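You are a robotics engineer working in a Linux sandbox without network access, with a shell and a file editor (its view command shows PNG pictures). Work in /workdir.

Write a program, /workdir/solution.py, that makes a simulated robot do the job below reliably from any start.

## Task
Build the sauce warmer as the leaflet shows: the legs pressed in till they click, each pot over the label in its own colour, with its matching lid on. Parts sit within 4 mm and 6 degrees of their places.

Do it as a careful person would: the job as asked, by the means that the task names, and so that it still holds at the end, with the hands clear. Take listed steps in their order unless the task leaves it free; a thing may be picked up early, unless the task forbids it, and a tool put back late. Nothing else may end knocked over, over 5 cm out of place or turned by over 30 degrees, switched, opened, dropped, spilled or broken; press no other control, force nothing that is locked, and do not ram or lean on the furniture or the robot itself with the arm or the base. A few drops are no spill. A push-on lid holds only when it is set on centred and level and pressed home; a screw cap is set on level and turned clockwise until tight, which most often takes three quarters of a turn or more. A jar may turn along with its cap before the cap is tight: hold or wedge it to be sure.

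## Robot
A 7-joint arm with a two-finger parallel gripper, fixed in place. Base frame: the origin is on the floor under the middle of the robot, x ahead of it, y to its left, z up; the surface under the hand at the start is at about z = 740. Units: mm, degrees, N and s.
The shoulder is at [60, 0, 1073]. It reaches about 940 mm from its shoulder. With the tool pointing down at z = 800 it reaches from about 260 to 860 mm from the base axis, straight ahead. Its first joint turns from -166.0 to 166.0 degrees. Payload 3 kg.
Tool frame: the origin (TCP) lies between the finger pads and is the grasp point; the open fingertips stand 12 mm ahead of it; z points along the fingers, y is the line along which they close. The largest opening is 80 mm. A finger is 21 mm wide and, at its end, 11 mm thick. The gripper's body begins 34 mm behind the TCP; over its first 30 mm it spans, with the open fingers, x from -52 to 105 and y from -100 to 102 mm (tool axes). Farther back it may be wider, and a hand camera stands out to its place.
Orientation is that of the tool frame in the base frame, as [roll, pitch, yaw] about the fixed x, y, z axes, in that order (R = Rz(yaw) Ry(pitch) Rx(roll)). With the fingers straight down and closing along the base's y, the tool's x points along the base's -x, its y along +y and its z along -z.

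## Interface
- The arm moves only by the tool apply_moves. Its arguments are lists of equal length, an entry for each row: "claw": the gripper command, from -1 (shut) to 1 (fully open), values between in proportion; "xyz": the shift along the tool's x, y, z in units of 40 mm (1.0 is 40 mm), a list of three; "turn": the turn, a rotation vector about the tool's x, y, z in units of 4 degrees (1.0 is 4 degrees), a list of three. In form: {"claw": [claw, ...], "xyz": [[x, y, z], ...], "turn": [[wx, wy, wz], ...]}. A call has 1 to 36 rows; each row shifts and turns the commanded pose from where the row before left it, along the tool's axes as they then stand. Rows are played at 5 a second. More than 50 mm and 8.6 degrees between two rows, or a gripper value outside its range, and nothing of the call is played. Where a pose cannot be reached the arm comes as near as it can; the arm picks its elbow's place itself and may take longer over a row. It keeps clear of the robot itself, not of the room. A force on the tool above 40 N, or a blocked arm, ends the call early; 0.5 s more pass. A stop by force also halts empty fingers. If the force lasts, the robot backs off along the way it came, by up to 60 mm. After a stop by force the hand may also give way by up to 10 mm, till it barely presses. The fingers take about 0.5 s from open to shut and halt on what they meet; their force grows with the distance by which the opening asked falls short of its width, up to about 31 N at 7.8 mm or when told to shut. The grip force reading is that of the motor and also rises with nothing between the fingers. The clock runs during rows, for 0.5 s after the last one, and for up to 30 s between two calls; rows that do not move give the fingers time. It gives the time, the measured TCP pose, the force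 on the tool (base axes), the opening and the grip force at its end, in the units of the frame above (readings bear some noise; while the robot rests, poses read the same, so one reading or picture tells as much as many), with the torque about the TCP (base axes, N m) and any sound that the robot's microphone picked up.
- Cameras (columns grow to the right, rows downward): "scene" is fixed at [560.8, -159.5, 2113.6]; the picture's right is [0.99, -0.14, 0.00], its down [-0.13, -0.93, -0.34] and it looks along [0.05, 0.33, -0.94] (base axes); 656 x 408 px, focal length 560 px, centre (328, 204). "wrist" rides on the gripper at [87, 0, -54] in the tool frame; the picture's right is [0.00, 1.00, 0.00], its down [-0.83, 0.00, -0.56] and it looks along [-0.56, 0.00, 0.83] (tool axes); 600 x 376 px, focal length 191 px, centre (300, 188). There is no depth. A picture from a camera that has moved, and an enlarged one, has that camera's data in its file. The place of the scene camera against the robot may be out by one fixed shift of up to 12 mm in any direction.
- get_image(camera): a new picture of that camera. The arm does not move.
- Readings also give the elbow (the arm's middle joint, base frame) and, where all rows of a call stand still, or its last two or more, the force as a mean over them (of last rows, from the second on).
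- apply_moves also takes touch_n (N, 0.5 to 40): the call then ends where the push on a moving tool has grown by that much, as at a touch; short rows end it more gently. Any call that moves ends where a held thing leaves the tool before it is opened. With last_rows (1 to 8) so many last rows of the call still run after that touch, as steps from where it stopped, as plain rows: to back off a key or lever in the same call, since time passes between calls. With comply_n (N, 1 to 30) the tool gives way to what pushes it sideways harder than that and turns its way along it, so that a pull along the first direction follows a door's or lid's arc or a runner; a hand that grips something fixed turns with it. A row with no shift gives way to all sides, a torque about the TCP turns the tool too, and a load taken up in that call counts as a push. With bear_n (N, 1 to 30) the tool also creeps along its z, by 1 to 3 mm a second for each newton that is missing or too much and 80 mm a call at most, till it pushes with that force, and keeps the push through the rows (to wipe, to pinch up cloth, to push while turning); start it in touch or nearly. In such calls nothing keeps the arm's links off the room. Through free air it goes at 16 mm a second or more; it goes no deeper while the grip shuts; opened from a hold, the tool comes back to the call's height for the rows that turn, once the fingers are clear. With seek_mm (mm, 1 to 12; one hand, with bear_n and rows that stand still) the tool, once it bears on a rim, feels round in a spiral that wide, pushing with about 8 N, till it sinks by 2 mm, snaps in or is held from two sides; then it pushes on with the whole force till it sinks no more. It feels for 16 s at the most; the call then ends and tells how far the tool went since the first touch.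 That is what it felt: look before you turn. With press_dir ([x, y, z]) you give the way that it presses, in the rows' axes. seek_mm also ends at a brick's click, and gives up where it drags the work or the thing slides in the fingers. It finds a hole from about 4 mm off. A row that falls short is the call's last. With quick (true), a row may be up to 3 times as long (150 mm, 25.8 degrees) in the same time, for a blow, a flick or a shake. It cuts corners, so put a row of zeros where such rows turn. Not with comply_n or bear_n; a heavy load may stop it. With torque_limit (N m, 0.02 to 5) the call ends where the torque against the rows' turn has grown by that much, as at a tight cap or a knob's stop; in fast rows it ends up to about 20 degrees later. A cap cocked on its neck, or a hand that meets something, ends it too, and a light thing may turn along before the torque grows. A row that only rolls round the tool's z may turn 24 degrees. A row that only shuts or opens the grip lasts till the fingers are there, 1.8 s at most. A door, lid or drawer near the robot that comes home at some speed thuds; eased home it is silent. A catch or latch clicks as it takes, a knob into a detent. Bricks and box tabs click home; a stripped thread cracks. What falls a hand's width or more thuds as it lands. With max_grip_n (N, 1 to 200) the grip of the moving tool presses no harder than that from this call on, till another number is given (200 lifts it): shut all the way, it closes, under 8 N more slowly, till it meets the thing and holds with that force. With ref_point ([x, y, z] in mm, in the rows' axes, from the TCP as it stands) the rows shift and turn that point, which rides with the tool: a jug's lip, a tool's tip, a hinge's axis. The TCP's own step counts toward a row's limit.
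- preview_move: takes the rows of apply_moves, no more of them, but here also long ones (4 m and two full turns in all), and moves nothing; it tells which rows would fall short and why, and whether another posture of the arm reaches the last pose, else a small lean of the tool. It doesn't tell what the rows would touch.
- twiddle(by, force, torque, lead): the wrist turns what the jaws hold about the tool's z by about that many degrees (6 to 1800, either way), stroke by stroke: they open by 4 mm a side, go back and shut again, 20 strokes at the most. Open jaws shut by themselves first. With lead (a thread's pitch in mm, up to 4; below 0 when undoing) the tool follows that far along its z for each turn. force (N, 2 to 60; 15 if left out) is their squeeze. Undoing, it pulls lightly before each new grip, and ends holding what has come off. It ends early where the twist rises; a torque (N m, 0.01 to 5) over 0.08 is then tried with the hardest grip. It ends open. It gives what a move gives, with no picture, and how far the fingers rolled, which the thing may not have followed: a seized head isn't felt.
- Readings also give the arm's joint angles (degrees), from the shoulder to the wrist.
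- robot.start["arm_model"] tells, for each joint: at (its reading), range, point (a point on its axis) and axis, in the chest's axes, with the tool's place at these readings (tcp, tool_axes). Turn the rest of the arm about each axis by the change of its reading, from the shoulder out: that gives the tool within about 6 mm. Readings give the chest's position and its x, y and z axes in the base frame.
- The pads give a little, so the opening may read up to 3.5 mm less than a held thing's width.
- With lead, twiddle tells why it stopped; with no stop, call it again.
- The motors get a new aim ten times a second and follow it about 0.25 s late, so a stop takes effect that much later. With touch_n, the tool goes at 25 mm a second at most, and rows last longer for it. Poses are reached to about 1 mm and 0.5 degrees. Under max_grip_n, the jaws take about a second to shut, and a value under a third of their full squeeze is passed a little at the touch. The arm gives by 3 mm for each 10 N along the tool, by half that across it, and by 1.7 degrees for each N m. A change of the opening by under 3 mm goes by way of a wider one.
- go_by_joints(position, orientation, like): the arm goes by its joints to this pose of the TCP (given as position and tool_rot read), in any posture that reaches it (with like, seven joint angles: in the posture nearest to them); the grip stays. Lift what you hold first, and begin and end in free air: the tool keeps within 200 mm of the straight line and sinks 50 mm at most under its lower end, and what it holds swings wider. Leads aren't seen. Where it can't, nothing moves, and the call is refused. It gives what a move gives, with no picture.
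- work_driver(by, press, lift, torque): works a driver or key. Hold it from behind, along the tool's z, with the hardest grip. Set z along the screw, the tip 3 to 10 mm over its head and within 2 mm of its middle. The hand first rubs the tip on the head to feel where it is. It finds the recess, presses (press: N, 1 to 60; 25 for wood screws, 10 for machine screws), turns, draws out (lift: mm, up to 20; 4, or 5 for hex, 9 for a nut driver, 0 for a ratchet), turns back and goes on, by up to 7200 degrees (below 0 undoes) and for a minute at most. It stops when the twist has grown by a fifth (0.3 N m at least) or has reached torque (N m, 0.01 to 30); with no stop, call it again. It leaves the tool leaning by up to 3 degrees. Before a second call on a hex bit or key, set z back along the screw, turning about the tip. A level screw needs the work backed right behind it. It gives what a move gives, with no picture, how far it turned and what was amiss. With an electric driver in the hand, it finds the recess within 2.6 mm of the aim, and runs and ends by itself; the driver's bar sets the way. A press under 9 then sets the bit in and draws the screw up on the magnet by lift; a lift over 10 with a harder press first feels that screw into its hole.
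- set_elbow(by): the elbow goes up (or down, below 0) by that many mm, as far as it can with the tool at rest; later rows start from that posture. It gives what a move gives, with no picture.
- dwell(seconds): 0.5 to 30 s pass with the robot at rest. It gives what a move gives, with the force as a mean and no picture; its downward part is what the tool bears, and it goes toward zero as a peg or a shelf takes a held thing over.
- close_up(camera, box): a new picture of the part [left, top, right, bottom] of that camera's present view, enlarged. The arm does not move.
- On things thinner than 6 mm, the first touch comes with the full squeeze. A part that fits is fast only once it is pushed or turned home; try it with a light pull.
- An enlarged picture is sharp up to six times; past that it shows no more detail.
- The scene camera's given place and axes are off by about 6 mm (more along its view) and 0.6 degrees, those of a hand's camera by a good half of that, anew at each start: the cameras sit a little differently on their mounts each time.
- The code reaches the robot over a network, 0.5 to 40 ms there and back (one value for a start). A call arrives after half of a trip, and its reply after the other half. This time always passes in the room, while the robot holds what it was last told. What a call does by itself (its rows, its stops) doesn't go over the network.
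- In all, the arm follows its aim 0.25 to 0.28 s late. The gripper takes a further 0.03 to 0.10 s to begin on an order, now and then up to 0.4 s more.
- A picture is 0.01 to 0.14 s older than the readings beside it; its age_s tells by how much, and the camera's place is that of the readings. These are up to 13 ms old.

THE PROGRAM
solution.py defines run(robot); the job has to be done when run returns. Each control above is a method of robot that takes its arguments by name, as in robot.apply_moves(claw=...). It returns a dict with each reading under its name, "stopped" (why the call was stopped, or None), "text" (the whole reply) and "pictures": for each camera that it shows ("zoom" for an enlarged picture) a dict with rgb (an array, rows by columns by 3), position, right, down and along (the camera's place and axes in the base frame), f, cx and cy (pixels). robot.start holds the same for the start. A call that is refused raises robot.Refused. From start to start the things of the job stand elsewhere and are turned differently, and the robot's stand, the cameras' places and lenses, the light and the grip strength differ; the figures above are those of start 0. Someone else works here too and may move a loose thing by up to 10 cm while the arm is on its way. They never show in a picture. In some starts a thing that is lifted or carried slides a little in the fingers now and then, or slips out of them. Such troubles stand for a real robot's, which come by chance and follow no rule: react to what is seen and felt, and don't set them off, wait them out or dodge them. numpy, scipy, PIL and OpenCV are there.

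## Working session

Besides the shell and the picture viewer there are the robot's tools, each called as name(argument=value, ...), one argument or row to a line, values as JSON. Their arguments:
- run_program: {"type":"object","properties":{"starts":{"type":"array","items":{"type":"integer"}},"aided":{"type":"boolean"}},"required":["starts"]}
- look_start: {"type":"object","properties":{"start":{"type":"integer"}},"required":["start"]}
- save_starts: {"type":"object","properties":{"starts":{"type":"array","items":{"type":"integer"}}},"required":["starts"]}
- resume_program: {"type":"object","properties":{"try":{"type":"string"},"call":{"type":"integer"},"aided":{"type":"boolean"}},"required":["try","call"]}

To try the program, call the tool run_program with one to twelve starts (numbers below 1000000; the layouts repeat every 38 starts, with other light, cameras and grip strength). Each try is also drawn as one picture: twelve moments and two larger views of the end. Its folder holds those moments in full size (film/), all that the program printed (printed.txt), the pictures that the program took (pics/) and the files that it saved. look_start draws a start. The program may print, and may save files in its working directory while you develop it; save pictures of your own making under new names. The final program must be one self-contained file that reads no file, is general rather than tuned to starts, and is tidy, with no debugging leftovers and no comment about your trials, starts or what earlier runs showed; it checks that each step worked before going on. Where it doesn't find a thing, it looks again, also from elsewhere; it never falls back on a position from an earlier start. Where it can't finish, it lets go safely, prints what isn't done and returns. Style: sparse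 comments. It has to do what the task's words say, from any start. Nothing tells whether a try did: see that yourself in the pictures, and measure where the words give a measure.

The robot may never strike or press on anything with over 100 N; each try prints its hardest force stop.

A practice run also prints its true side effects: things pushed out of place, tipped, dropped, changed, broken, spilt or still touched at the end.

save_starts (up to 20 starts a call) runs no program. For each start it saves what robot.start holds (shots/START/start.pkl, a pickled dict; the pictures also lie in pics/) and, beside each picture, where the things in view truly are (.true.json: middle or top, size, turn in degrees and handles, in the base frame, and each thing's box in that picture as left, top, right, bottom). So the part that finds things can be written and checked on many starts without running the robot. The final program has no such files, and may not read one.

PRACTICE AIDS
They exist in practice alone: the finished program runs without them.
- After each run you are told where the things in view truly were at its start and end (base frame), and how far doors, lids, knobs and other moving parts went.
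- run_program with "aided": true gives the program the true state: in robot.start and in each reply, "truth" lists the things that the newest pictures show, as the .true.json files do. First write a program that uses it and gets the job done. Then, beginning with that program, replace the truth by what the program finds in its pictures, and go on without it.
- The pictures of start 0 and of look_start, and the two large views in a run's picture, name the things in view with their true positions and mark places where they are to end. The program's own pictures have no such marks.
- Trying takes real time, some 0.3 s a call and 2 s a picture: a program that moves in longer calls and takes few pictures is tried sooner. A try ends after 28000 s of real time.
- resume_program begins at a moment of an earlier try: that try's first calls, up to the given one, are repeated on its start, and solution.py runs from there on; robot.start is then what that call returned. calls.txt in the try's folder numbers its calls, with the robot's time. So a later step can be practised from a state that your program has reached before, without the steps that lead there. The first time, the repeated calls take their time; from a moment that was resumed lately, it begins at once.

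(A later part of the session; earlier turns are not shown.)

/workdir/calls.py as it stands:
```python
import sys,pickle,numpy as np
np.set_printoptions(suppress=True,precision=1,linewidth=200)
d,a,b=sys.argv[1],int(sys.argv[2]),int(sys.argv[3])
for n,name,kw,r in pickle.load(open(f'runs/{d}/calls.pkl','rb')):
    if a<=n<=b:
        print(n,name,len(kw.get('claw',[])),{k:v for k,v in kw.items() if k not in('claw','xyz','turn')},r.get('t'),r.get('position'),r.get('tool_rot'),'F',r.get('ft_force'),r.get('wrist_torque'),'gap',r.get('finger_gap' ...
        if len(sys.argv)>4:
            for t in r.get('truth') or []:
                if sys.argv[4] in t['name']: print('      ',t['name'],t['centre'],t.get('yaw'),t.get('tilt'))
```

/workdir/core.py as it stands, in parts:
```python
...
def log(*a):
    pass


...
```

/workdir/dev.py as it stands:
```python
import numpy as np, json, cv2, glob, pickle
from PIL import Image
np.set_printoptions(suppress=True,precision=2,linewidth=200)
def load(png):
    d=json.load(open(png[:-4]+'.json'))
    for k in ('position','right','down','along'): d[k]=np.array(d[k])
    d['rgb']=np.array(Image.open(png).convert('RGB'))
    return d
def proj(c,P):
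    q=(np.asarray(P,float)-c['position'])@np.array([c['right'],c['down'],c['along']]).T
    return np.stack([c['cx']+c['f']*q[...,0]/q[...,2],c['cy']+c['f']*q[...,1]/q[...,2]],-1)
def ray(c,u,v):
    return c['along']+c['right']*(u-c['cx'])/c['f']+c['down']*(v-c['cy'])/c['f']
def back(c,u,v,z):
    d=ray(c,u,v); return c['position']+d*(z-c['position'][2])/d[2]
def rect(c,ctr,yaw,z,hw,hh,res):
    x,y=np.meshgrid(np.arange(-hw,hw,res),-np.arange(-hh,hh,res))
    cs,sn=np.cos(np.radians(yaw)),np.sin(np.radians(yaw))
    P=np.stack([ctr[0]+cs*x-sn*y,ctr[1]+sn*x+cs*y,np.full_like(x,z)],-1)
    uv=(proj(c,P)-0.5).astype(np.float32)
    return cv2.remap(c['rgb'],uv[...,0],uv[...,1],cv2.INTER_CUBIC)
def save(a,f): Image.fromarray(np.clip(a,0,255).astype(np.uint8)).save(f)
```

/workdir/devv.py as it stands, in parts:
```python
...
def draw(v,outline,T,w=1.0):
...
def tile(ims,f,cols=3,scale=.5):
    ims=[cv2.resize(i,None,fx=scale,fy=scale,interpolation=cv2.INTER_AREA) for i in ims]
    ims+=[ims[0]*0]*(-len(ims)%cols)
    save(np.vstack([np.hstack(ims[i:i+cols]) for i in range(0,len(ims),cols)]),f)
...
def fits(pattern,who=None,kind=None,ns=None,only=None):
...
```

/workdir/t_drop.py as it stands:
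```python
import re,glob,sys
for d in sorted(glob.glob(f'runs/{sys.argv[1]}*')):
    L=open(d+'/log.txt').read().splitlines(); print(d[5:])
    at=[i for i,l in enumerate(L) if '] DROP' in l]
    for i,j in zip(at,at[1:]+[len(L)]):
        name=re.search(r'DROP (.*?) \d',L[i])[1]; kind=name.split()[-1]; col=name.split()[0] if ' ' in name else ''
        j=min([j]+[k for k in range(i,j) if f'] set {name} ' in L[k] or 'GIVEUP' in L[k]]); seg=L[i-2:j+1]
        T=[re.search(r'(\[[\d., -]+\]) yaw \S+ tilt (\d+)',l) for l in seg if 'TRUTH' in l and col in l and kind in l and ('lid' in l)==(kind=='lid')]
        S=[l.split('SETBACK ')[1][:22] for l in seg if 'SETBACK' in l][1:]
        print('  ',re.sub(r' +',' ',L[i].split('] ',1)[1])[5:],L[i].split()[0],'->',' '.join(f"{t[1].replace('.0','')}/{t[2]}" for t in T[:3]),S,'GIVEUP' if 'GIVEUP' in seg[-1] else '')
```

run_program(
  starts=[175,176,177,178,179,180,181,182],
  aided=true,
)

```text
start 175: the program ran to its end; ended at 764 s after 529 calls; force stops 0; side effects: none; picture: runs/043_start175/film.png
truly, at the start (base frame, mm): slate base middle [446.0, 474.0, 751.0], turned -41.0 degrees; warmer plate middle [209.0, 718.0, 758.0], turned 45.0 degrees; tealight middle [601.0, 63.0, 748.0], turned -42.0 degrees; red sauce pot middle [586.0, 535.0, 765.0], turned 39.0 degrees; red pot lid middle [742.0, 325.0, 759.0], turned 135.0 degrees; tealight middle [282.0, 394.0, 748.0], turned 76.0 degrees; black sauce pot middle [822.0, 391.0, 765.0], turned 150.0 degrees; black pot lid middle [402.0, 328.0, 755.0], turned 32.0 degrees; tealight middle [656.0, 355.0, 752.0], turned -164.0 degrees; pink sauce pot middle [561.0, 182.0, 769.0], turned -151.0 degrees; pink pot lid middle [808.0,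 290.0, 759.0], turned 49.0 degrees; warmer leg middle [223.0, 576.0, 800.0], turned 135.0 degrees; warmer leg middle [265.0, 619.0, 800.0], turned 135.0 degrees; warmer leg middle [308.0, 661.0, 800.0], turned 135.0 degrees; warmer leg middle [350.0, 704.0, 800.0], turned 135.0 degrees; green leg tray middle [233.0, 693.0, 753.0], turned -45.0 degrees
truly, at the end (base frame, mm): slate base middle [446.0, 474.0, 751.0], turned -41.0 degrees; warmer plate middle [209.0, 718.0, 758.0], turned 45.0 degrees; tealight middle [513.0, 427.0, 764.0], turned -4.0 degrees; red sauce pot middle [586.0, 535.0, 765.0], turned 39.0 degrees; red pot lid middle [742.0, 325.0, 759.0], turned 135.0 degrees; tealight middle [390.0, 535.0, 764.0], turned 76.0 degrees; black sauce pot middle [822.0, 391.0, 765.0], turned 150.0 degrees; black pot lid middle [402.0, 328.0, 755.0], turned 32.0 degrees; tealight middle [452.0, 479.0, 764.0], turned -139.0 degrees; pink sauce pot middle [561.0, 182.0, 769.0], turned -151.0 degrees; pink pot lid middle [808.0, 290.0, 759.0], turned 49.0 degrees; warmer leg middle [329.0, 574.0, 746.0], turned -45.0 degrees; warmer leg middle [306.0, 584.0, 746.0], turned 133.0 degrees; warmer leg middle [335.0, 535.0, 800.0], turned 130.0 degrees; warmer leg middle [379.0, 587.0, 800.0], turned 130.0 degrees; green leg tray middle [233.0, 693.0, 753.0], turned -45.0 degrees
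gave up ('leg', 2)
Not done: leg 3, leg 4

start 176: the program ran to its end; ended at 839 s after 531 calls; force stops 0; side effects: none; picture: runs/043_start176/film.png
truly, at the start (base frame, mm): slate base middle [528.0, 409.0, 751.0], turned -46.0 degrees; warmer plate middle [260.0, 648.0, 758.0], turned 49.0 degrees; tealight middle [655.0, 466.0, 748.0], turned -161.0 degrees; red sauce pot middle [653.0, 148.0, 769.0], turned -168.0 degrees; red pot lid middle [882.0, 189.0, 759.0], turned -115.0 degrees; tealight middle [725.0, 57.0, 752.0], turned -2.0 degrees; black sauce pot middle [872.0, 345.0, 765.0], turned -56.0 degrees; black pot lid middle [422.0, 293.0, 755.0], turned -53.0 degrees; tealight middle [522.0, 219.0, 748.0], turned 180.0 degrees; pink sauce pot middle [831.0, 44.0, 765.0], turned -42.0 degrees; pink pot lid middle [702.0, 224.0, 759.0], turned 41.0 degrees; warmer leg middle [284.0, 508.0, 800.0], turned 139.0 degrees; warmer leg middle [324.0, 553.0, 800.0], turned 139.0 degrees; warmer leg middle [363.0, 599.0, 800.0], turned 139.0 degrees; warmer leg middle [402.0, 644.0, 800.0], turned 139.0 degrees; green pot tray middle [750.0, 177.0, 747.0], turned -45.0 degrees
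truly, at the end (base frame, mm): slate base middle [528.0, 410.0, 751.0], turned -47.0 degrees; warmer plate middle [261.0, 648.0, 758.0], turned 49.0 degrees; tealight middle [533.0, 415.0, 764.0], turned -157.0 degrees; red sauce pot middle [653.0, 148.0, 769.0], turned -168.0 degrees; red pot lid middle [882.0, 189.0, 759.0], turned -115.0 degrees; tealight middle [592.0, 356.0, 764.0], turned 24.0 degrees; black sauce pot middle [478.0, 213.0, 765.0], turned -142.0 degrees; black pot lid middle [422.0, 293.0, 755.0], turned -53.0 degrees; tealight middle [478.0, 474.0, 764.0], turned -155.0 degrees; pink sauce pot middle [831.0, 44.0, 765.0], turned -42.0 degrees; pink pot lid middle [702.0, 224.0, 759.0], turned 41.0 degrees; warmer leg middle [424.0, 482.0, 800.0], turned 120.0 degrees; warmer leg middle [447.0, 507.0, 772.0], turned 134.0 degrees; warmer leg middle [473.0, 529.0, 800.0], turned 128.0 degrees; warmer leg middle [403.0, 644.0, 800.0], turned 139.0 degrees; green leg tray middle [287.0, 625.0, 753.0], turned -41.0 degrees
gave up ('leg', 2)
Not done: leg 3, leg 4

start 177: the program ran to its end; ended at 594 s after 376 calls; force stops 0; side effects: wm leg1 on the floor; picture: runs/043_start177/film.png
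truly, at the start (base frame, mm): slate base middle [402.0, 362.0, 751.0], turned 53.0 degrees; warmer plate middle [103.0, 673.0, 758.0], turned 55.0 degrees; tealight middle [548.0, 117.0, 752.0], turned 46.0 degrees; red sauce pot middle [591.0, 177.0, 769.0], turned -123.0 degrees; red pot lid middle [711.0, 371.0, 755.0], turned 27.0 degrees; tealight middle [794.0, 268.0, 748.0], turned 119.0 degrees; black sauce pot middle [488.0, 209.0, 769.0], turned 88.0 degrees; black pot lid middle [722.0, 143.0, 755.0], turned -50.0 degrees; tealight middle [348.0, 495.0, 748.0], turned -164.0 degrees; pink sauce pot middle [649.0, 38.0, 765.0], turned -151.0 degrees; pink pot lid middle [578.0, 317.0, 759.0], turned -45.0 degrees; warmer leg middle [141.0, 536.0, 800.0], turned 145.0 degrees; warmer leg middle [176.0, 585.0, 800.0], turned 145.0 degrees; warmer leg middle [210.0, 634.0, 800.0], turned 145.0 degrees; warmer leg middle [245.0, 684.0, 800.0], turned 145.0 degrees; green pot tray middle [573.0, 212.0, 747.0], turned -45.0 degrees
truly, at the end (base frame, mm): slate base middle [402.0, 362.0, 751.0], turned 53.0 degrees; warmer plate middle [103.0, 673.0, 758.0], turned 55.0 degrees; tealight middle [396.0, 367.0, 764.0], turned 79.0 degrees; red sauce pot middle [591.0, 177.0, 769.0], turned -123.0 degrees; red pot lid middle [711.0, 371.0, 755.0], turned 27.0 degrees; tealight middle [444.0, 433.0, 764.0], turned 147.0 degrees; black sauce pot middle [488.0, 209.0, 769.0], turned 88.0 degrees; black pot lid middle [722.0, 143.0, 755.0], turned -50.0 degrees; tealight middle [346.0, 302.0, 764.0], turned -177.0 degrees; pink sauce pot middle [649.0, 38.0, 765.0], turned -151.0 degrees; pink pot lid middle [578.0, 317.0, 759.0], turned -45.0 degrees; warmer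 leg middle [348.0, 248.0, 800.0], turned 100.0 degrees; warmer leg middle [210.0, 634.0, 800.0], turned 145.0 degrees; warmer leg middle [245.0, 684.0, 800.0], turned 145.0 degrees; green leg tray middle [132.0, 653.0, 753.0], turned -35.0 degrees; warmer leaflet middle [551.0, 664.0, 873.0], turned -43.0 degrees
gave up ('leg', 1)
Not done: leg 2, leg 3, leg 4

start 178: the program ran to its end; ended at 402 s after 288 calls; force stops 0; side effects: none; picture: runs/043_start178/film.png
truly, at the start (base frame, mm): slate base middle [610.0, -15.0, 751.0], turned 170.0 degrees; warmer plate middle [609.0, 306.0, 758.0], turned 3.0 degrees; tealight middle [755.0, -176.0, 748.0], turned -76.0 degrees; red sauce pot middle [443.0, -177.0, 765.0], turned 13.0 degrees; red pot lid middle [645.0, -529.0, 755.0], turned 8.0 degrees; tealight middle [511.0, -312.0, 752.0], turned 170.0 degrees; black sauce pot middle [818.0, -418.0, 765.0], turned 157.0 degrees; black pot lid middle [522.0, -415.0, 759.0], turned -60.0 degrees; tealight middle [666.0, -304.0, 752.0], turned -123.0 degrees; pink sauce pot middle [571.0, -160.0, 765.0], turned -29.0 degrees; pink pot lid middle [608.0, -424.0, 759.0], turned -141.0 degrees; warmer leg middle [525.0, 192.0, 800.0], turned 93.0 degrees; warmer leg middle [585.0, 195.0, 800.0], turned 93.0 degrees; warmer leg middle [645.0, 198.0, 800.0], turned 93.0 degrees; warmer leg middle [705.0, 202.0, 800.0], turned 93.0 degrees; green pot tray middle [605.0, -355.0, 747.0], turned -90.0 degrees
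truly, at the end (base frame, mm): slate base middle [611.0, -15.0, 751.0], turned 170.0 degrees; warmer plate middle [609.0, 306.0, 758.0], turned 3.0 degrees; tealight middle [527.0, -8.0, 764.0], turned -62.0 degrees; red sauce pot middle [443.0, -177.0, 765.0], turned 13.0 degrees; red pot lid middle [645.0, -529.0, 755.0], turned 8.0 degrees; tealight middle [690.0, -38.0, 764.0], turned -160.0 degrees; black sauce pot middle [818.0, -418.0, 765.0], turned 157.0 degrees; black pot lid middle [522.0, -415.0, 759.0], turned -60.0 degrees; tealight middle [610.0, -23.0, 764.0], turned -98.0 degrees; pink sauce pot middle [571.0, -160.0, 765.0], turned -29.0 degrees; pink pot lid middle [608.0, -424.0, 759.0], turned -141.0 degrees; warmer leg middle [677.0, 67.0, 746.0], turned 59.0 degrees; warmer leg middle [737.0, -12.0, 800.0], turned 69.0 degrees; warmer leg middle [493.0, 32.0, 800.0], turned 80.0 degrees; warmer leg middle [725.0, -79.0, 800.0], turned 74.0 degrees; warmer leaflet middle [919.0, 12.0, 873.0], turned -88.0 degrees
gave up ('leg', 3)
Not done: leg 4

start 179: the program ran to its end; ended at 570 s after 372 calls; force stops 0; side effects: none; picture: runs/043_start179/film.png
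truly, at the start (base frame, mm): slate base middle [477.0, 327.0, 751.0], turned -47.0 degrees; warmer plate middle [196.0, 584.0, 758.0], turned 49.0 degrees; tealight middle [403.0, 233.0, 748.0], turned 142.0 degrees; red sauce pot middle [829.0, 265.0, 765.0], turned 42.0 degrees; red pot lid middle [712.0, 190.0, 759.0], turned -8.0 degrees; tealight middle [526.0, 462.0, 748.0], turned 152.0 degrees; black sauce pot middle [805.0, 100.0, 769.0], turned 125.0 degrees; black pot lid middle [573.0, 127.0, 759.0], turned 41.0 degrees; tealight middle [596.0, 402.0, 748.0], turned 106.0 degrees; pink sauce pot middle [667.0, -111.0, 765.0], turned -103.0 degrees; pink pot lid middle [713.0, 45.0, 759.0], turned 119.0 degrees; warmer leg middle [220.0, 444.0, 800.0], turned 139.0 degrees; warmer leg middle [260.0, 489.0, 800.0], turned 139.0 degrees; warmer leg middle [299.0, 534.0, 800.0], turned 139.0 degrees; warmer leg middle [338.0, 580.0, 800.0], turned 139.0 degrees; green pot tray middle [679.0, 106.0, 747.0], turned -45.0 degrees
truly, at the end (base frame, mm): slate base middle [477.0, 327.0, 751.0], turned -47.0 degrees; warmer plate middle [196.0, 584.0, 758.0], turned 49.0 degrees; tealight middle [427.0, 393.0, 764.0], turned 159.0 degrees; red sauce pot middle [829.0, 265.0, 765.0], turned 42.0 degrees; red pot lid middle [712.0, 190.0, 759.0], turned -8.0 degrees; tealight middle [484.0, 332.0, 764.0], turned 145.0 degrees; black sauce pot middle [805.0, 100.0, 769.0], turned 125.0 degrees; black pot lid middle [573.0, 127.0, 759.0], turned 41.0 degrees; tealight middle [539.0, 272.0, 764.0], turned 98.0 degrees; pink sauce pot middle [667.0, -111.0, 765.0], turned -103.0 degrees; pink pot lid middle [713.0, 45.0, 759.0], turned 119.0 degrees; warmer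 leg middle [401.0, 396.0, 776.0], turned 87.0 degrees; warmer leg middle [260.0, 489.0, 800.0], turned 139.0 degrees; warmer leg middle [299.0, 534.0, 800.0], turned 139.0 degrees; warmer leg middle [338.0, 580.0, 800.0], turned 139.0 degrees; green leg tray middle [222.0, 561.0, 753.0], turned -41.0 degrees
gave up ('leg', 0)
Not done: leg 1, leg 2, leg 3, leg 4

start 180: the program ran to its end; ended at 979 s after 701 calls; force stops 0; side effects: none; picture: runs/043_start180/film.png
truly, at the start (base frame, mm): slate base middle [369.0, 381.0, 751.0], turned -42.0 degrees; warmer plate middle [137.0, 633.0, 758.0], turned 53.0 degrees; tealight middle [418.0, 535.0, 748.0], turned 107.0 degrees; red sauce pot middle [648.0, 226.0, 769.0], turned 136.0 degrees; red pot lid middle [489.0, 134.0, 759.0], turned 138.0 degrees; tealight middle [526.0, 465.0, 748.0], turned 3.0 degrees; black sauce pot middle [809.0, 157.0, 765.0], turned -101.0 degrees; black pot lid middle [599.0, 388.0, 755.0], turned -59.0 degrees; tealight middle [761.0, 307.0, 748.0], turned -148.0 degrees; pink sauce pot middle [710.0, 16.0, 765.0], turned -109.0 degrees; pink pot lid middle [603.0, 76.0, 759.0], turned -141.0 degrees; warmer leg middle [171.0, 495.0, 800.0], turned 143.0 degrees; warmer leg middle [207.0, 543.0, 800.0], turned 143.0 degrees; warmer leg middle [243.0, 591.0, 800.0], turned 143.0 degrees; warmer leg middle [279.0, 639.0, 800.0], turned 143.0 degrees; green pot tray middle [608.0, 177.0, 747.0], turned -45.0 degrees
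truly, at the end (base frame, mm): slate base middle [369.0, 381.0, 751.0], turned -42.0 degrees; warmer plate middle [138.0, 635.0, 758.0], turned 53.0 degrees; tealight middle [314.0, 443.0, 764.0], turned 110.0 degrees; red sauce pot middle [648.0, 226.0, 769.0], turned 136.0 degrees; red pot lid middle [489.0, 134.0, 759.0], turned 138.0 degrees; tealight middle [375.0, 387.0, 764.0], turned 11.0 degrees; black sauce pot middle [809.0, 157.0, 765.0], turned -101.0 degrees; black pot lid middle [599.0, 388.0, 755.0], turned -59.0 degrees; tealight middle [436.0, 332.0, 764.0], turned -130.0 degrees; pink sauce pot middle [710.0, 16.0, 765.0], turned -109.0 degrees; pink pot lid middle [603.0, 76.0, 759.0], turned -141.0 degrees; warmer leg middle [445.0, 280.0, 800.0], turned -78.0 degrees; warmer leg middle [92.0, 491.0, 750.0], turned 60.0 degrees; warmer leg middle [259.0, 445.0, 800.0], turned 136.0 degrees; warmer leg middle [305.0, 495.0, 800.0], turned 137.0 degrees; green leg tray middle [165.0, 612.0, 753.0], turned -37.0 degrees
gave up ('leg', 3)
Not done: leg 4

start 181: the program ran to its end; ended at 269 s after 196 calls; force stops 0; side effects: none; picture: runs/043_start181/film.png
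truly, at the start (base frame, mm): slate base middle [359.0, 536.0, 751.0], turned 45.0 degrees; warmer plate middle [127.0, 728.0, 758.0], turned 48.0 degrees; tealight middle [736.0, 425.0, 748.0], turned 109.0 degrees; red sauce pot middle [760.0, 176.0, 765.0], turned 158.0 degrees; red pot lid middle [487.0, 200.0, 759.0], turned -50.0 degrees; tealight middle [670.0, 228.0, 752.0], turned 161.0 degrees; black sauce pot middle [733.0, 298.0, 769.0], turned -118.0 degrees; black pot lid middle [544.0, 522.0, 755.0], turned -85.0 degrees; tealight middle [669.0, 96.0, 748.0], turned -170.0 degrees; pink sauce pot middle [396.0, 384.0, 765.0], turned -48.0 degrees; pink pot lid middle [406.0, 278.0, 755.0], turned 103.0 degrees; warmer leg middle [148.0, 588.0, 800.0], turned 138.0 degrees; warmer leg middle [188.0, 632.0, 800.0], turned 138.0 degrees; warmer leg middle [228.0, 677.0, 800.0], turned 138.0 degrees; warmer leg middle [268.0, 721.0, 800.0], turned 138.0 degrees; green leg tray middle [153.0, 705.0, 753.0], turned -42.0 degrees
truly, at the end (base frame, mm): slate base middle [358.0, 536.0, 751.0], turned 44.0 degrees; warmer plate middle [126.0, 728.0, 758.0], turned 48.0 degrees; tealight middle [412.0, 600.0, 764.0], turned 138.0 degrees; red sauce pot middle [760.0, 176.0, 765.0], turned 158.0 degrees; red pot lid middle [487.0, 200.0, 759.0], turned -50.0 degrees; tealight middle [293.0, 484.0, 764.0], turned -160.0 degrees; black sauce pot middle [733.0, 298.0, 769.0], turned -118.0 degrees; black pot lid middle [544.0, 522.0, 755.0], turned -85.0 degrees; tealight middle [352.0, 542.0, 764.0], turned -116.0 degrees; pink sauce pot middle [396.0, 384.0, 765.0], turned -48.0 degrees; pink pot lid middle [406.0, 278.0, 755.0], turned 103.0 degrees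; warmer leg middle [288.0, 431.0, 800.0], turned 112.0 degrees; warmer leg middle [240.0, 480.0, 800.0], turned 135.0 degrees; warmer leg middle [465.0, 605.0, 800.0], turned 120.0 degrees; warmer leg middle [417.0, 653.0, 800.0], turned 140.0 degrees; warmer leaflet middle [616.0, 692.0, 873.0], turned -45.0 degrees
Done.

start 182: the program ran to its end; ended at 456 s after 310 calls; force stops 0; side effects: none; picture: runs/043_start182/film.png
truly, at the start (base frame, mm): slate base middle [404.0, 444.0, 751.0], turned 145.0 degrees; warmer plate middle [155.0, 707.0, 758.0], turned 33.0 degrees; tealight middle [738.0, 294.0, 752.0], turned -42.0 degrees; red sauce pot middle [774.0, 237.0, 769.0], turned 131.0 degrees; red pot lid middle [709.0, 163.0, 759.0], turned -148.0 degrees; tealight middle [540.0, 507.0, 748.0], turned 167.0 degrees; black sauce pot middle [602.0, 453.0, 765.0], turned -106.0 degrees; black pot lid middle [544.0, 127.0, 759.0], turned 105.0 degrees; tealight middle [374.0, 284.0, 748.0], turned -112.0 degrees; pink sauce pot middle [625.0, 89.0, 769.0], turned 135.0 degrees; pink pot lid middle [732.0, 71.0, 755.0], turned -51.0 degrees; warmer leg middle [140.0, 566.0, 800.0], turned 123.0 degrees; warmer leg middle [190.0, 599.0, 800.0], turned 123.0 degrees; warmer leg middle [240.0, 631.0, 800.0], turned 123.0 degrees; warmer leg middle [290.0, 664.0, 800.0], turned 123.0 degrees; green pot tray middle [643.0, 212.0, 747.0], turned -45.0 degrees
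truly, at the end (base frame, mm): slate base middle [404.0, 444.0, 751.0], turned 145.0 degrees; warmer plate middle [155.0, 708.0, 758.0], turned 33.0 degrees; tealight middle [331.0, 483.0, 764.0], turned -1.0 degrees; red sauce pot middle [774.0, 237.0, 769.0], turned 131.0 degrees; red pot lid middle [709.0, 163.0, 759.0], turned -148.0 degrees; tealight middle [399.0, 437.0, 764.0], turned 173.0 degrees; black sauce pot middle [602.0, 453.0, 765.0], turned -106.0 degrees; black pot lid middle [544.0, 127.0, 759.0], turned 105.0 degrees; tealight middle [467.0, 390.0, 764.0], turned -111.0 degrees; pink sauce pot middle [625.0, 89.0, 769.0], turned 135.0 degrees; pink pot lid middle [732.0, 71.0, 755.0], turned -51.0 degrees; warmer leg middle [520.0, 394.0, 800.0], turned 81.0 degrees; warmer leg middle [316.0, 535.0, 800.0], turned 106.0 degrees; warmer leg middle [505.0, 374.0, 768.0], turned 23.0 degrees; warmer leg middle [482.0, 339.0, 800.0], turned 90.0 degrees; green pot tray middle [643.0, 212.0, 747.0], turned -45.0 degrees
gave up ('leg', 3)
Not done: leg 4
```

```bash
cd /workdir && python3 t_drop.py 043 | cut -c1-260; cat > ll.sh <<'E'
#!/bin/bash
# drop-recovery log: ll.sh RUN from n
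awk -v a=$2 '{n=substr($1,2)+0; if (n>=a) print}' runs/$1/log.txt | grep -E "DROP|SETBACK|suspect|hunt|hold|\] grip|\] set|STOP|hinge|swung|side|turned|CRASH|Error" | sed -E 's/ +/ /g; s/ was \[[^]]*\]//; s/ tcp.*//' | cut -c1-110 | head -${3:-20}
E
chmod +x ll.sh
```

```text
043_start175
   leg 3 of 6 [335.05 536.4 873.5 ] [102 -> [328, 538, 768]/90 [330, 540, 768]/90 [] 
   leg 1 of 6 [308.77 566.82 906.58] [257 -> [329, 574, 746]/90 [306, 584, 746]/90 [] 
043_start176
   leg 4 of 8 [450.04 534.24 872.7 ] [136 -> [447, 507, 772]/78 ["the leg isn't where it"] 
043_start177
   leg 14 of 14 [348.89 247.74 872.1 ] [91 -> [348, 248, 801]/0 [348, 248, 801]/1 [] 
   leg 10 of 13 [302.58 322.97 871.7 ] [140 -> [165, 310, 743]/106 [63, 224, 6]/90 ["the leg isn't where it", "the leg isn't where it", "the leg isn't where it", "the leg isn't where it"] GIVEUP
043_start178
   leg 4 of 12 [632.12 90.12 871.5 ] [98 -> [677, 67, 746]/90 [] 
043_start179
   leg 5 of 8 [375.25 401.61 873.3 ] [100 -> [401, 396, 776]/80 ["the leg isn't where it", "the leg isn't where it", "the leg isn't where it", "the leg isn't where it"] GIVEUP
043_start180
   leg 3 of 6 [260. 445.46 873.29] [116 -> [267, 433, 768]/90 [] 
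   leg 0 of 6 [220.48 518.24 874.42] [149 ->  [] 
   leg 3 of 9 [119.81 570.28 889.1 ] [591 -> [92, 491, 750]/91 [92, 491, 750]/90 [92, 491, 750]/90 ['there is no room to gr', 'there is no room to gr', 'there is no room to gr'] GIVEUP
043_start181
   leg 6 of 9 [287.89 432.01 871.6 ] [98 -> [310, 412, 768]/90 [] 
043_start182
   leg 2 of 15 [266.57 551.49 872.6 ] [91 -> [311, 587, 753]/83 [311, 593, 746]/90 [505, 374, 768]/90 [] 
   leg 11 of 15 [499.04 412.37 871.7 ] [124 -> [505, 374, 768]/90 [] 
```

```bash
cd /workdir && echo 175; ./ll.sh 043_start175 102 34; echo 178; ./ll.sh 043_start178 98 12;  ./ll.sh 043_start178 200 14; echo 179; ./ll.sh 043_start179 100 14; echo 176; ./ll.sh 043_start176 136 22
```

```text
175
[102 135s] DROP leg 3 of 6 [335.05 536.4 873.5 ]
[102 135s] SETBACK dropped on purpose
[119 157s] suspect leg 0.82 [324.43 540.37] 762.00
[127 170s] hunt leg 0.86 [328.21 538.28 768.05] 88.82 -33.90
[127 170s] grip leg 0.03 tilt -0.00 [565.54 2.11] 28
[139 186s] hold leg 0.91 [ 0.13 0.28 -0.12] [-0.02 -0.1 -0. ]
[144 190s] set leg True [ 1.13 1.55 17.18] False
[148 194s] hold leg 0.36 [ 2.89 0.14 -2.76] [-0.04 -2.17 0. ]
[149 194s] hold leg 0.62 [ 9.58 -0.01 -0.06] [-0.1 -7.13 -0.01]
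[151 197s] hold leg 0.59 [ 0.97 0.28 -1.66] [ 0.15 -0.72 -0. ]
[156 203s] set leg True [ 1.1 -0.98 0.15] False
[160 207s] hold leg 0.58 [-0.9 0.45 -0.02] [ 0.14 0.66 -0. ]
[164 211s] set leg True [-0.37 1.55 8.22] False
[168 217s] hold leg 0.57 [-1.37 0.31 0.85] [0.08 1. 0. ]
[171 222s] set leg True [0.83 0.03 0.85] False
[175 226s] hold leg 0.55 [-0.03 0.11 -1.63] [0.09 0.02 0. ]
[178 230s] set leg True [ 0.57 0.37 -0.98] False
[182 235s] hold leg 0.53 [-0.13 0.13 0.25] [-0.01 0.09 0. ]
[187 240s] set leg True [-1.16 2.03 -0.53] False
[191 245s] hold leg 0.56 [0.08 0.46 0.14] [ 0.13 -0.06 -0. ]
[194 249s] set leg True [-0.57 -0.24 -0.59] False
[198 253s] hold leg 0.59 [-0.21 0.39 0.07] [0.06 0.15 0. ]
[201 257s] set leg True [-0.64 -2.25 -0.42] False
[205 262s] hold leg 0.59 [-0.85 0.49 0.3 ] [0.01 0.6 0. ]
[210 269s] set leg True [ 0.32 -0.71 0.06] False
[214 273s] hold leg 0.56 [ 0.29 0.22 -0.75] [-0.08 -0.21 0. ]
[218 278s] set leg True [2.58 0.41 0.52] False
[222 282s] hold leg 0.51 [-2.51 0.46 -0.54] [ 0.1 1.81 -0. ]
[226 287s] set leg True [ 2.52 1.01 -0.18] False
[230 292s] hold leg 0.53 [-0.87 0.27 0.08] [-0.02 0.62 0. ]
[233 296s] set leg True [ 0.42 3.1 -0.21] False
[237 300s] hold leg 0.55 [-1.35 0.3 -0.45] [-0.08 0.97 -0. ]
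[240 304s] set leg True [-0.15 2.12 -0.67] False
[244 309s] hold leg 0.54 [-1.65 0.25 -0.18] [ 0.02 1.18 -0. ]
178
[98 133s] DROP leg 4 of 12 [632.12 90.12 871.5 ]
[98 133s] SETBACK dropped on purpose
[115 156s] suspect leg 0.88 [674.58 68.17] 742.00
[123 169s] hunt leg 0.71 [677.76 67. 747.64] 92.89 -30.82
[123 169s] grip leg 0.04 tilt -0.00 [475.7 2.36] 28
[135 186s] hold leg 0.82 [0.46 0.79 0.3 ] [ 0.31 -0.36 0. ]
[139 190s] set leg True [-0.74 0.51 14.51] False
[143 195s] hold leg 0.91 [-1.35 0.5 -0.01] [0.13 1.06 0. ]
[147 199s] set leg True [ 0.19 0.13 12.48] False
[151 206s] grip leg 0.20 tilt -0.00 [590.86 -20.67] 28
[162 222s] hold leg 0.75 [0.03 0.37 0.15] [-0.09 -0.03 -0. ]
[166 226s] set leg True [ 0.62 -0.44 0.45] True
[204 275s] suspect leg 0.89 [674.31 68.31] 742.00
[211 287s] hunt leg 0.75 [678.34 67.32 744.26] 88.47 -31.61
[211 287s] SETBACK there is no room to grip the leg
[230 313s] suspect leg 0.89 [673.85 68.74] 742.00
[236 325s] hunt leg 0.70 [678.82 67.3 743.93] 89.41 -31.51
[236 325s] SETBACK there is no room to grip the leg
[254 349s] suspect leg 0.89 [674.89 67.98] 742.00
[260 360s] hunt leg 0.71 [678.89 67.12 743.72] 89.09 -31.56
[260 360s] SETBACK there is no room to grip the leg
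[277 384s] suspect leg 0.89 [674.58 68.19] 742.00
[285 398s] hunt leg 0.75 [678.11 67.46 744.04] 88.25 -31.61
[285 398s] SETBACK there is no room to grip the leg
179
[100 128s] DROP leg 5 of 8 [375.25 401.61 873.3 ]
[100 128s] SETBACK dropped on purpose
[117 150s] suspect leg 0.46 [396.9 408.63] 762.00
[126 163s] hunt leg 0.23 [403.12 403. 767.64] 90.81 -0.56
[126 163s] suspect leg 0.45 [362.03 407.25] 762.00
[135 178s] hunt leg 0.33 [363.13 405.93 771.36] 84.33 -14.18
[135 178s] suspect leg 0.28 [462.65 391.51] 762.00
[146 197s] suspect leg 0.46 [396.9 408.63] 762.00
[154 213s] hunt leg 0.22 [414.49 401.37 779.13] 100.92 179.96
[154 213s] suspect leg 0.45 [362.03 407.25] 762.00
[163 228s] hunt leg 0.33 [363.12 406.03 771.26] 83.92 -14.26
[163 228s] suspect leg 0.28 [462.65 391.51] 762.00
[163 228s] grip leg 0.03 tilt -0.00 [387.53 1.28] 28
[166 233s] SETBACK the leg isn't where it was
176
[136 183s] DROP leg 4 of 8 [450.04 534.24 872.7 ]
[136 183s] SETBACK dropped on purpose
[154 206s] suspect leg 0.66 [439.79 499.53] 762.00
[161 218s] hunt leg 0.26 [434.56 515.65 770.24] 88.11 -62.93
[161 218s] suspect leg 0.63 [460.57 510.17] 762.00
[168 231s] hunt leg 0.27 [464.5 502.12 766.91] 92.25 144.52
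[168 231s] suspect leg 0.37 [349.34 2.56] 742.00
[175 246s] hunt leg 0.11 [353.1 3.52 784.02] 6.36 25.89
[185 266s] suspect leg 0.35 [473.05 451.7 ] 762.00
[185 266s] grip leg 0.03 tilt -0.00 [527.42 0.88] 28
[188 275s] SETBACK the leg isn't where it was
[206 297s] suspect leg 0.66 [439.1 500.42] 762.00
[212 308s] hunt leg 0.27 [438.45 499.55 816.18] 1.70 -39.50
[212 308s] suspect leg 0.64 [460.35 510.27] 762.00
[219 321s] hunt leg 0.27 [462.57 505.21 770.91] 98.36 145.20
[219 321s] suspect leg 0.66 [439.11 500.42] 762.00
[226 334s] hunt leg 0.28 [438.43 499.98 819.2 ] 2.27 -41.77
[237 353s] suspect leg 0.66 [439.11 500.42] 762.00
[245 369s] hunt leg 0.27 [434.89 516.56 769.12] 87.50 -63.60
[245 369s] suspect leg 0.66 [439.11 500.42] 762.00
[253 383s] hunt leg 0.25 [443.63 502.69 816.05] 7.69 -135.66
[253 383s] suspect leg 0.66 [439.11 500.42] 762.00
```

```bash
cd /workdir && cat t_show.py; grep -n -E "TRUTH.*leg" runs/043_start175/log.txt | sed -E 's/ +/ /g; s/ was \[[^]]*\]//' | sed -n 1,12p | cut -c1-130; python3 calls.py 043_start175 128 160 leg | cut -c1-200
```

```text
from devv import *
import sys
ims=[]
for spec in sys.argv[1:]:
    d,ns=spec.split(':'); ns=[int(n) for n in ns.split(',')]
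    for f in fits('runs/'+d,ns=ns):
        if f['n'] in ns and len(f['V'])==1:
            print(d,f['n'],f['who'],f['name'],round(f['out'][1],2)); ims.append(draw(f['V'][0],f['outline'],f['out'][0]))
tile(ims,'tmp/h.png',3 if len(ims)>4 else 2,.42 if len(ims)>4 else .6)
72:[102 135s] TRUTH warmer leg [328.0, 538.0, 768.0] yaw 57.00 tilt 90 tcp [336.1 538.4 875.3]
94:[141 187s] TRUTH warmer leg [330.0, 540.0, 768.0] yaw 56.00 tilt 90 tcp [335.7 537.8 852.2]
105:[158 206s] TRUTH warmer leg [332.0, 543.0, 768.0] yaw 59.00 tilt 90 tcp [335.6 535.9 849.8]
169:[257 326s] TRUTH warmer leg [329.0, 574.0, 746.0] yaw -45.00 tilt 90 tcp [284. 597.6 893.6]
170:[257 326s] TRUTH warmer leg [306.0, 584.0, 746.0] yaw 133.00 tilt 90 tcp [284. 597.6 893.6]
202:[327 440s] TRUTH warmer leg [335.0, 535.0, 800.0] yaw 130.00 tilt 0 tcp [335.4 534.6 897. ]
212:[345 461s] TRUTH warmer leg [379.0, 587.0, 800.0] yaw 130.00 tilt 0 tcp [379. 587.7 896.4]
128 set_elbow 0 {'by': 200} 171.8 [324.7, 541.2, 947.1] [179.9, -0.1, -41.2] F [0.8, 0.9, 0.5] [0.02, 0.01, 0.02] gap 79.7  
       warmer leg [328.0, 538.0, 768.0] 57.0 90
       warmer leg [265.0, 619.0, 800.0] 135.0 0
       warmer leg [308.0, 661.0, 800.0] 135.0 0
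       warmer leg [350.0, 704.0, 800.0] 135.0 0
       green leg tray [233.0, 693.0, 753.0] -45.0 0
129 apply_moves 11 {} 174.6 [264.8, 620.8, 896.4] [179.8, -0.2, -110.6] F [-0.6, 0.1, 0.0] [-0.02, 0.02, -0.02] gap 27.9  
       warmer leg [328.0, 538.0, 768.0] 57.0 90
       warmer leg [265.0, 619.0, 800.0] 135.0 0
       warmer leg [308.0, 661.0, 800.0] 135.0 0
       warmer leg [350.0, 704.0, 800.0] 135.0 0
       green leg tray [233.0, 693.0, 753.0] -45.0 0
130 close_up 0 {'camera': 'wrist', 'box': [225, 144, 376, 239]} None None None F None None gap None  
       warmer leg [328.0, 538.0, 768.0] 57.0 90
       warmer leg [265.0, 619.0, 800.0] 135.0 0
       warmer leg [308.0, 661.0, 800.0] 135.0 0
       warmer leg [350.0, 704.0, 800.0] 135.0 0
       green leg tray [233.0, 693.0, 753.0] -45.0 0
131 apply_moves 3 {} 175.8 [265.8, 620.1, 871.7] [179.8, -0.2, -110.6] F [0.2, -0.4, 0.2] [0.02, 0.01, -0.04] gap 27.9  
       warmer leg [328.0, 538.0, 768.0] 57.0 90
       warmer leg [265.0, 619.0, 800.0] 135.0 0
       warmer leg [308.0, 661.0, 800.0] 135.0 0
       warmer leg [350.0, 704.0, 800.0] 135.0 0
       green leg tray [233.0, 693.0, 753.0] -45.0 0
132 apply_moves 2 {} 176.7 [264.7, 618.8, 870.3] [179.8, -0.2, -110.6] F [-0.6, -0.3, 0.3] [0.01, 0.0, -0.01] gap 27.9  
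       warmer leg [328.0, 538.0, 768.0] 57.0 90
       warmer leg [265.0, 619.0, 800.0] 135.0 0
       warmer leg [308.0, 661.0, 800.0] 135.0 0
       warmer leg [350.0, 704.0, 800.0] 135.0 0
       green leg tray [233.0, 693.0, 753.0] -45.0 0
133 apply_moves 9 {'touch_n': 5} 179.0 [264.7, 619.1, 826.4] [179.9, -0.1, -110.3] F [0.3, 0.5, -0.7] [-0.02, 0.01, -0.02] gap 27.9  
       warmer leg [328.0, 538.0, 768.0] 57.0 90
       warmer leg [265.0, 619.0, 800.0] 135.0 0
       warmer leg [308.0, 661.0, 800.0] 135.0 0
       warmer leg [350.0, 704.0, 800.0] 135.0 0
       green leg tray [233.0, 693.0, 753.0] -45.0 0
134 apply_moves 3 {'max_grip_n': 200} 180.3 [264.7, 619.1, 826.6] [180.0, -0.1, -110.3] F [0.4, 0.0, -0.7] [0.02, -0.03, 0.04] gap 11.5  
       warmer leg [328.0, 538.0, 768.0] 57.0 90
       warmer leg [265.0, 619.0, 800.0] 135.0 0
       warmer leg [308.0, 661.0, 800.0] 135.0 0
       warmer leg [350.0, 704.0, 800.0] 135.0 0
       green leg tray [233.0, 693.0, 753.0] -45.0 0
135 apply_moves 6 {} 182.1 [263.9, 619.3, 874.4] [179.9, -0.1, -110.3] F [0.0, -0.1, -1.9] [0.0, -0.02, -0.02] gap 11.5  
       warmer leg [328.0, 538.0, 768.0] 57.0 90
       warmer leg [264.0, 619.0, 848.0] 135.0 0
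       warmer leg [308.0, 661.0, 800.0] 135.0 0
       warmer leg [350.0, 704.0, 800.0] 135.0 0
       green leg tray [233.0, 693.0, 753.0] -45.0 0
136 set_elbow 0 {'by': 200} 182.9 [263.9, 619.3, 874.5] [179.9, -0.1, -110.3] F [1.0, 0.7, -1.4] [-0.03, 0.0, 0.01] gap 11.5  
       warmer leg [328.0, 538.0, 768.0] 57.0 90
       warmer leg [264.0, 619.0, 848.0] 135.0 0
       warmer leg [308.0, 661.0, 800.0] 135.0 0
       warmer leg [350.0, 704.0, 800.0] 135.0 0
       green leg tray [233.0, 693.0, 753.0] -45.0 0
137 apply_moves 7 {} 184.8 [333.3, 535.3, 873.1] [-179.8, 0.2, -120.4] F [-1.3, -0.1, -1.2] [-0.01, 0.02, 0.0] gap 11.5  
       warmer leg [328.0, 538.0, 768.0] 57.0 90
       warmer leg [333.0, 535.0, 846.0] 125.0 0
       warmer leg [308.0, 661.0, 800.0] 135.0 0
       warmer leg [350.0, 704.0, 800.0] 135.0 0
       green leg tray [233.0, 693.0, 753.0] -45.0 0
138 apply_moves 1 {} 185.6 [333.3, 535.4, 873.1] [-179.8, 0.2, -120.4] F [-0.5, 0.2, -0.4] [0.04, 0.02, 0.0] gap 11.5  
       warmer leg [328.0, 538.0, 768.0] 57.0 90
       warmer leg [333.0, 535.0, 846.0] 125.0 0
       warmer leg [308.0, 661.0, 800.0] 135.0 0
       warmer leg [350.0, 704.0, 800.0] 135.0 0
       green leg tray [233.0, 693.0, 753.0] -45.0 0
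139 close_up 0 {'camera': 'wrist', 'box': [125, 148, 476, 367]} None None None F None None gap None  
       warmer leg [328.0, 538.0, 768.0] 57.0 90
       warmer leg [333.0, 535.0, 846.0] 125.0 0
       warmer leg [308.0, 661.0, 800.0] 135.0 0
       warmer leg [350.0, 704.0, 800.0] 135.0 0
       green leg tray [233.0, 693.0, 753.0] -45.0 0
140 get_image 0 {'camera': 'wrist'} None None None F None None gap None  
       warmer leg [328.0, 538.0, 768.0] 57.0 90
       warmer leg [333.0, 535.0, 846.0] 125.0 0
       warmer leg [308.0, 661.0, 800.0] 135.0 0
       warmer leg [350.0, 704.0, 800.0] 135.0 0
       green leg tray [233.0, 693.0, 753.0] -45.0 0
141 apply_moves 4 {} 187.1 [335.7, 537.8, 852.2] [-179.7, 0.8, -120.4] F [1.4, 0.3, 11.6] [0.04, -0.11, 0.02] gap 11.5  
       warmer leg [330.0, 540.0, 768.0] 56.0 90
       warmer leg [336.0, 538.0, 826.0] 125.0 1
       warmer leg [308.0, 661.0, 800.0] 135.0 0
       warmer leg [350.0, 704.0, 800.0] 135.0 0
       green leg tray [233.0, 693.0, 753.0] -45.0 0
142 apply_moves 2 {} 188.0 [335.1, 536.8, 850.8] [-179.8, 0.1, -120.8] F [1.3, -0.3, 18.8] [-0.06, -0.1, -0.01] gap 11.5  
       warmer leg [330.0, 540.0, 768.0] 56.0 90
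       warmer leg [336.0, 537.0, 826.0] 126.0 2
       warmer leg [308.0, 661.0, 800.0] 135.0 0
       warmer leg [350.0, 704.0, 800.0] 135.0 0
       green leg tray [233.0, 693.0, 753.0] -45.0 0
143 apply_moves 2 {} 188.9 [335.5, 536.8, 849.0] [-179.9, 0.1, -120.8] F [-0.2, -0.2, 21.3] [-0.02, -0.06, 0.01] gap 11.6  
       warmer leg [330.0, 540.0, 768.0] 56.0 90
       warmer leg [336.0, 537.0, 825.0] 126.0 2
       warmer leg [308.0, 661.0, 800.0] 135.0 0
       warmer leg [350.0, 704.0, 800.0] 135.0 0
       green leg tray [233.0, 693.0, 753.0] -45.0 0
144 apply_moves 12 {'touch_n': 6} 190.2 [335.8, 537.1, 843.9] [-179.9, 0.1, -120.8] F [0.1, -0.1, 0.5] [-0.01, 0.0, -0.01] gap 11.5 stopped in row 4: the force on the tool changed by as much as was as
       warmer leg [330.0, 540.0, 768.0] 56.0 90
       warmer leg [336.0, 538.0, 826.0] 126.0 1
       warmer leg [308.0, 661.0, 800.0] 135.0 0
       warmer leg [350.0, 704.0, 800.0] 135.0 0
       green leg tray [233.0, 693.0, 753.0] -45.0 0
145 apply_moves 14 {'touch_n': 12} 192.1 [336.8, 539.4, 843.3] [-179.9, 0.4, -120.9] F [0.0, 0.4, 0.7] [0.01, 0.0, 0.04] gap 11.5 stopped in row 7: the force on the tool changed by as much as was aske
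       warmer leg [331.0, 542.0, 768.0] 56.0 90
       warmer leg [337.0, 540.0, 826.0] 126.0 2
       warmer leg [308.0, 661.0, 800.0] 135.0 0
       warmer leg [350.0, 704.0, 800.0] 135.0 0
       green leg tray [233.0, 693.0, 753.0] -45.0 0
146 apply_moves 4 {} 193.4 [336.2, 537.7, 862.1] [-179.9, 0.4, -120.9] F [-0.2, 0.3, -1.1] [0.01, 0.01, 0.02] gap 11.5  
       warmer leg [331.0, 542.0, 768.0] 56.0 90
       warmer leg [337.0, 538.0, 844.0] 126.0 2
       warmer leg [308.0, 661.0, 800.0] 135.0 0
       warmer leg [350.0, 704.0, 800.0] 135.0 0
       green leg tray [233.0, 693.0, 753.0] -45.0 0
147 apply_moves 3 {} 194.5 [333.3, 535.1, 876.3] [180.0, -0.2, -120.9] F [-0.2, 0.0, -0.9] [-0.01, -0.01, 0.03] gap 11.5  
       warmer leg [331.0, 542.0, 768.0] 56.0 90
       warmer leg [334.0, 535.0, 858.0] 126.0 1
       warmer leg [308.0, 661.0, 800.0] 135.0 0
       warmer leg [350.0, 704.0, 800.0] 135.0 0
       green leg tray [233.0, 693.0, 753.0] -45.0 0
148 close_up 0 {'camera': 'wrist', 'box': [132, 147, 469, 358]} None None None F None None gap None  
       warmer leg [331.0, 542.0, 768.0] 56.0 90
       warmer leg [334.0, 535.0, 858.0] 126.0 1
       warmer leg [308.0, 661.0, 800.0] 135.0 0
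       warmer leg [350.0, 704.0, 800.0] 135.0 0
       green leg tray [233.0, 693.0, 753.0] -45.0 0
149 close_up 0 {'camera': 'wrist', 'box': [76, 92, 526, 374]} None None None F None None gap None  
       warmer leg [331.0, 542.0, 768.0] 56.0 90
       warmer leg [334.0, 535.0, 858.0] 126.0 1
       warmer leg [308.0, 661.0, 800.0] 135.0 0
       warmer leg [350.0, 704.0, 800.0] 135.0 0
       green leg tray [233.0, 693.0, 753.0] -45.0 0
150 apply_moves 2 {} 197.1 [334.0, 535.3, 876.5] [-180.0, -7.5, -120.4] F [0.9, 0.6, -0.6] [0.0, -0.01, -0.03] gap 11.5  
       warmer leg [331.0, 542.0, 768.0] 56.0 90
       warmer leg [333.0, 534.0, 859.0] 127.0 6
       warmer leg [308.0, 661.0, 800.0] 135.0 0
       warmer leg [350.0, 704.0, 800.0] 135.0 0
       green leg tray [233.0, 693.0, 753.0] -45.0 0
151 close_up 0 {'camera': 'wrist', 'box': [144, 160, 458, 357]} None None None F None None gap None  
       warmer leg [331.0, 542.0, 768.0] 56.0 90
       warmer leg [333.0, 534.0, 859.0] 127.0 6
       warmer leg [308.0, 661.0, 800.0] 135.0 0
       warmer leg [350.0, 704.0, 800.0] 135.0 0
       green leg tray [233.0, 693.0, 753.0] -45.0 0
152 get_image 0 {'camera': 'wrist'} None None None F None None gap None  
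       warmer leg [331.0, 542.0, 768.0] 56.0 90
       warmer leg [333.0, 534.0, 859.0] 127.0 6
       warmer leg [308.0, 661.0, 800.0] 135.0 0
       warmer leg [350.0, 704.0, 800.0] 135.0 0
       green leg tray [233.0, 693.0, 753.0] -45.0 0
153 apply_moves 4 {} 198.6 [334.1, 534.0, 850.7] [179.8, -7.8, -120.4] F [0.1, -0.7, -0.5] [-0.01, 0.0, 0.0] gap 11.5  
       warmer leg [331.0, 542.0, 768.0] 56.0 90
       warmer leg [333.0, 532.0, 833.0] 127.0 7
       warmer leg [308.0, 661.0, 800.0] 135.0 0
       warmer leg [350.0, 704.0, 800.0] 135.0 0
       green leg tray [233.0, 693.0, 753.0] -45.0 0
154 apply_moves 2 {} 199.5 [334.9, 535.6, 850.0] [-179.8, -8.4, -120.9] F [-0.6, 0.3, -0.6] [0.01, -0.01, 0.02] gap 11.5  
       warmer leg [331.0, 542.0, 768.0] 56.0 90
       warmer leg [334.0, 534.0, 832.0] 127.0 7
       warmer leg [308.0, 661.0, 800.0] 135.0 0
       warmer leg [350.0, 704.0, 800.0] 135.0 0
       green leg tray [233.0, 693.0, 753.0] -45.0 0
155 apply_moves 2 {} 200.4 [335.5, 536.4, 849.7] [-179.8, -8.4, -121.0] F [-0.2, -0.3, -0.8] [0.05, -0.01, 0.02] gap 11.5  
       warmer leg [331.0, 542.0, 768.0] 56.0 90
       warmer leg [335.0, 535.0, 832.0] 127.0 7
       warmer leg [308.0, 661.0, 800.0] 135.0 0
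       warmer leg [350.0, 704.0, 800.0] 135.0 0
       green leg tray [233.0, 693.0, 753.0] -45.0 0
156 apply_moves 11 {'touch_n': 6} 202.8 [336.5, 535.1, 831.7] [-179.8, -8.4, -121.0] F [0.8, -0.5, 0.1] [0.02, -0.01, 0.03] gap 11.5 stopped in row 9: the force on the tool changed by as much as was a
       warmer leg [332.0, 543.0, 768.0] 59.0 90
       warmer leg [335.0, 533.0, 814.0] 127.0 7
       warmer leg [308.0, 661.0, 800.0] 135.0 0
       warmer leg [350.0, 704.0, 800.0] 135.0 0
       green leg tray [233.0, 693.0, 753.0] -45.0 0
157 apply_moves 14 {'touch_n': 12} 204.2 [335.8, 536.3, 831.6] [-179.9, -8.5, -120.9] F [0.1, -0.2, 1.2] [-0.03, 0.05, 0.0] gap 11.5 stopped in row 5: the force on the tool changed by as much as was a
       warmer leg [332.0, 543.0, 768.0] 59.0 90
       warmer leg [335.0, 534.0, 814.0] 127.0 8
       warmer leg [308.0, 661.0, 800.0] 135.0 0
       warmer leg [350.0, 704.0, 800.0] 135.0 0
       green leg tray [233.0, 693.0, 753.0] -45.0 0
158 apply_moves 4 {} 205.6 [335.6, 535.9, 849.8] [-179.8, -8.0, -121.0] F [-0.1, 0.4, -1.1] [0.01, 0.01, 0.0] gap 11.5  
       warmer leg [332.0, 543.0, 768.0] 59.0 90
       warmer leg [335.0, 534.0, 832.0] 127.0 7
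       warmer leg [308.0, 661.0, 800.0] 135.0 0
       warmer leg [350.0, 704.0, 800.0] 135.0 0
       green leg tray [233.0, 693.0, 753.0] -45.0 0
159 apply_moves 4 {} 206.9 [335.3, 535.6, 879.2] [-179.9, -7.5, -120.5] F [-0.4, -0.7, 0.0] [0.05, 0.02, -0.03] gap 11.5  
       warmer leg [332.0, 543.0, 768.0] 59.0 90
       warmer leg [334.0, 534.0, 861.0] 127.0 7
       warmer leg [308.0, 661.0, 800.0] 135.0 0
       warmer leg [350.0, 704.0, 800.0] 135.0 0
       green leg tray [233.0, 693.0, 753.0] -45.0 0
160 close_up 0 {'camera': 'wrist', 'box': [149, 160, 453, 351]} None None None F None None gap None  
       warmer leg [332.0, 543.0, 768.0] 59.0 90
       warmer leg [334.0, 534.0, 861.0] 127.0 7
       warmer leg [308.0, 661.0, 800.0] 135.0 0
       warmer leg [350.0, 704.0, 800.0] 135.0 0
       green leg tray [233.0, 693.0, 753.0] -45.0 0
```

```bash
cd /workdir
cat > t_lg.py <<'E'
from devv import *
import sys
ims=[]
for s,n in ((176,161),(179,126),(182,None),(180,None)):
    f=[f for f in fits(f'runs/043_start{s}',only=lambda f:f['who']=='fit_about' and len(f['views'])>=2 and (n is None or f['n']==n) and f['args'][1]==4)]
    f=max([g for g in f if g['n']==f[-1]['n']],key=lambda g:g['out'][1]); print(s,f['n'],f['out'][1])
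    ims+=[draw(v,f['outline'],f['out'][0]) for v in f['V']]
tile(ims,'tmp/h.png',3,.36)
E
python3 t_lg.py
```

```text
176 161 0.26347964248347694
179 126 0.23060739375283626
182 307 0.8591946388779507
180 698 0.8029782452074019
```

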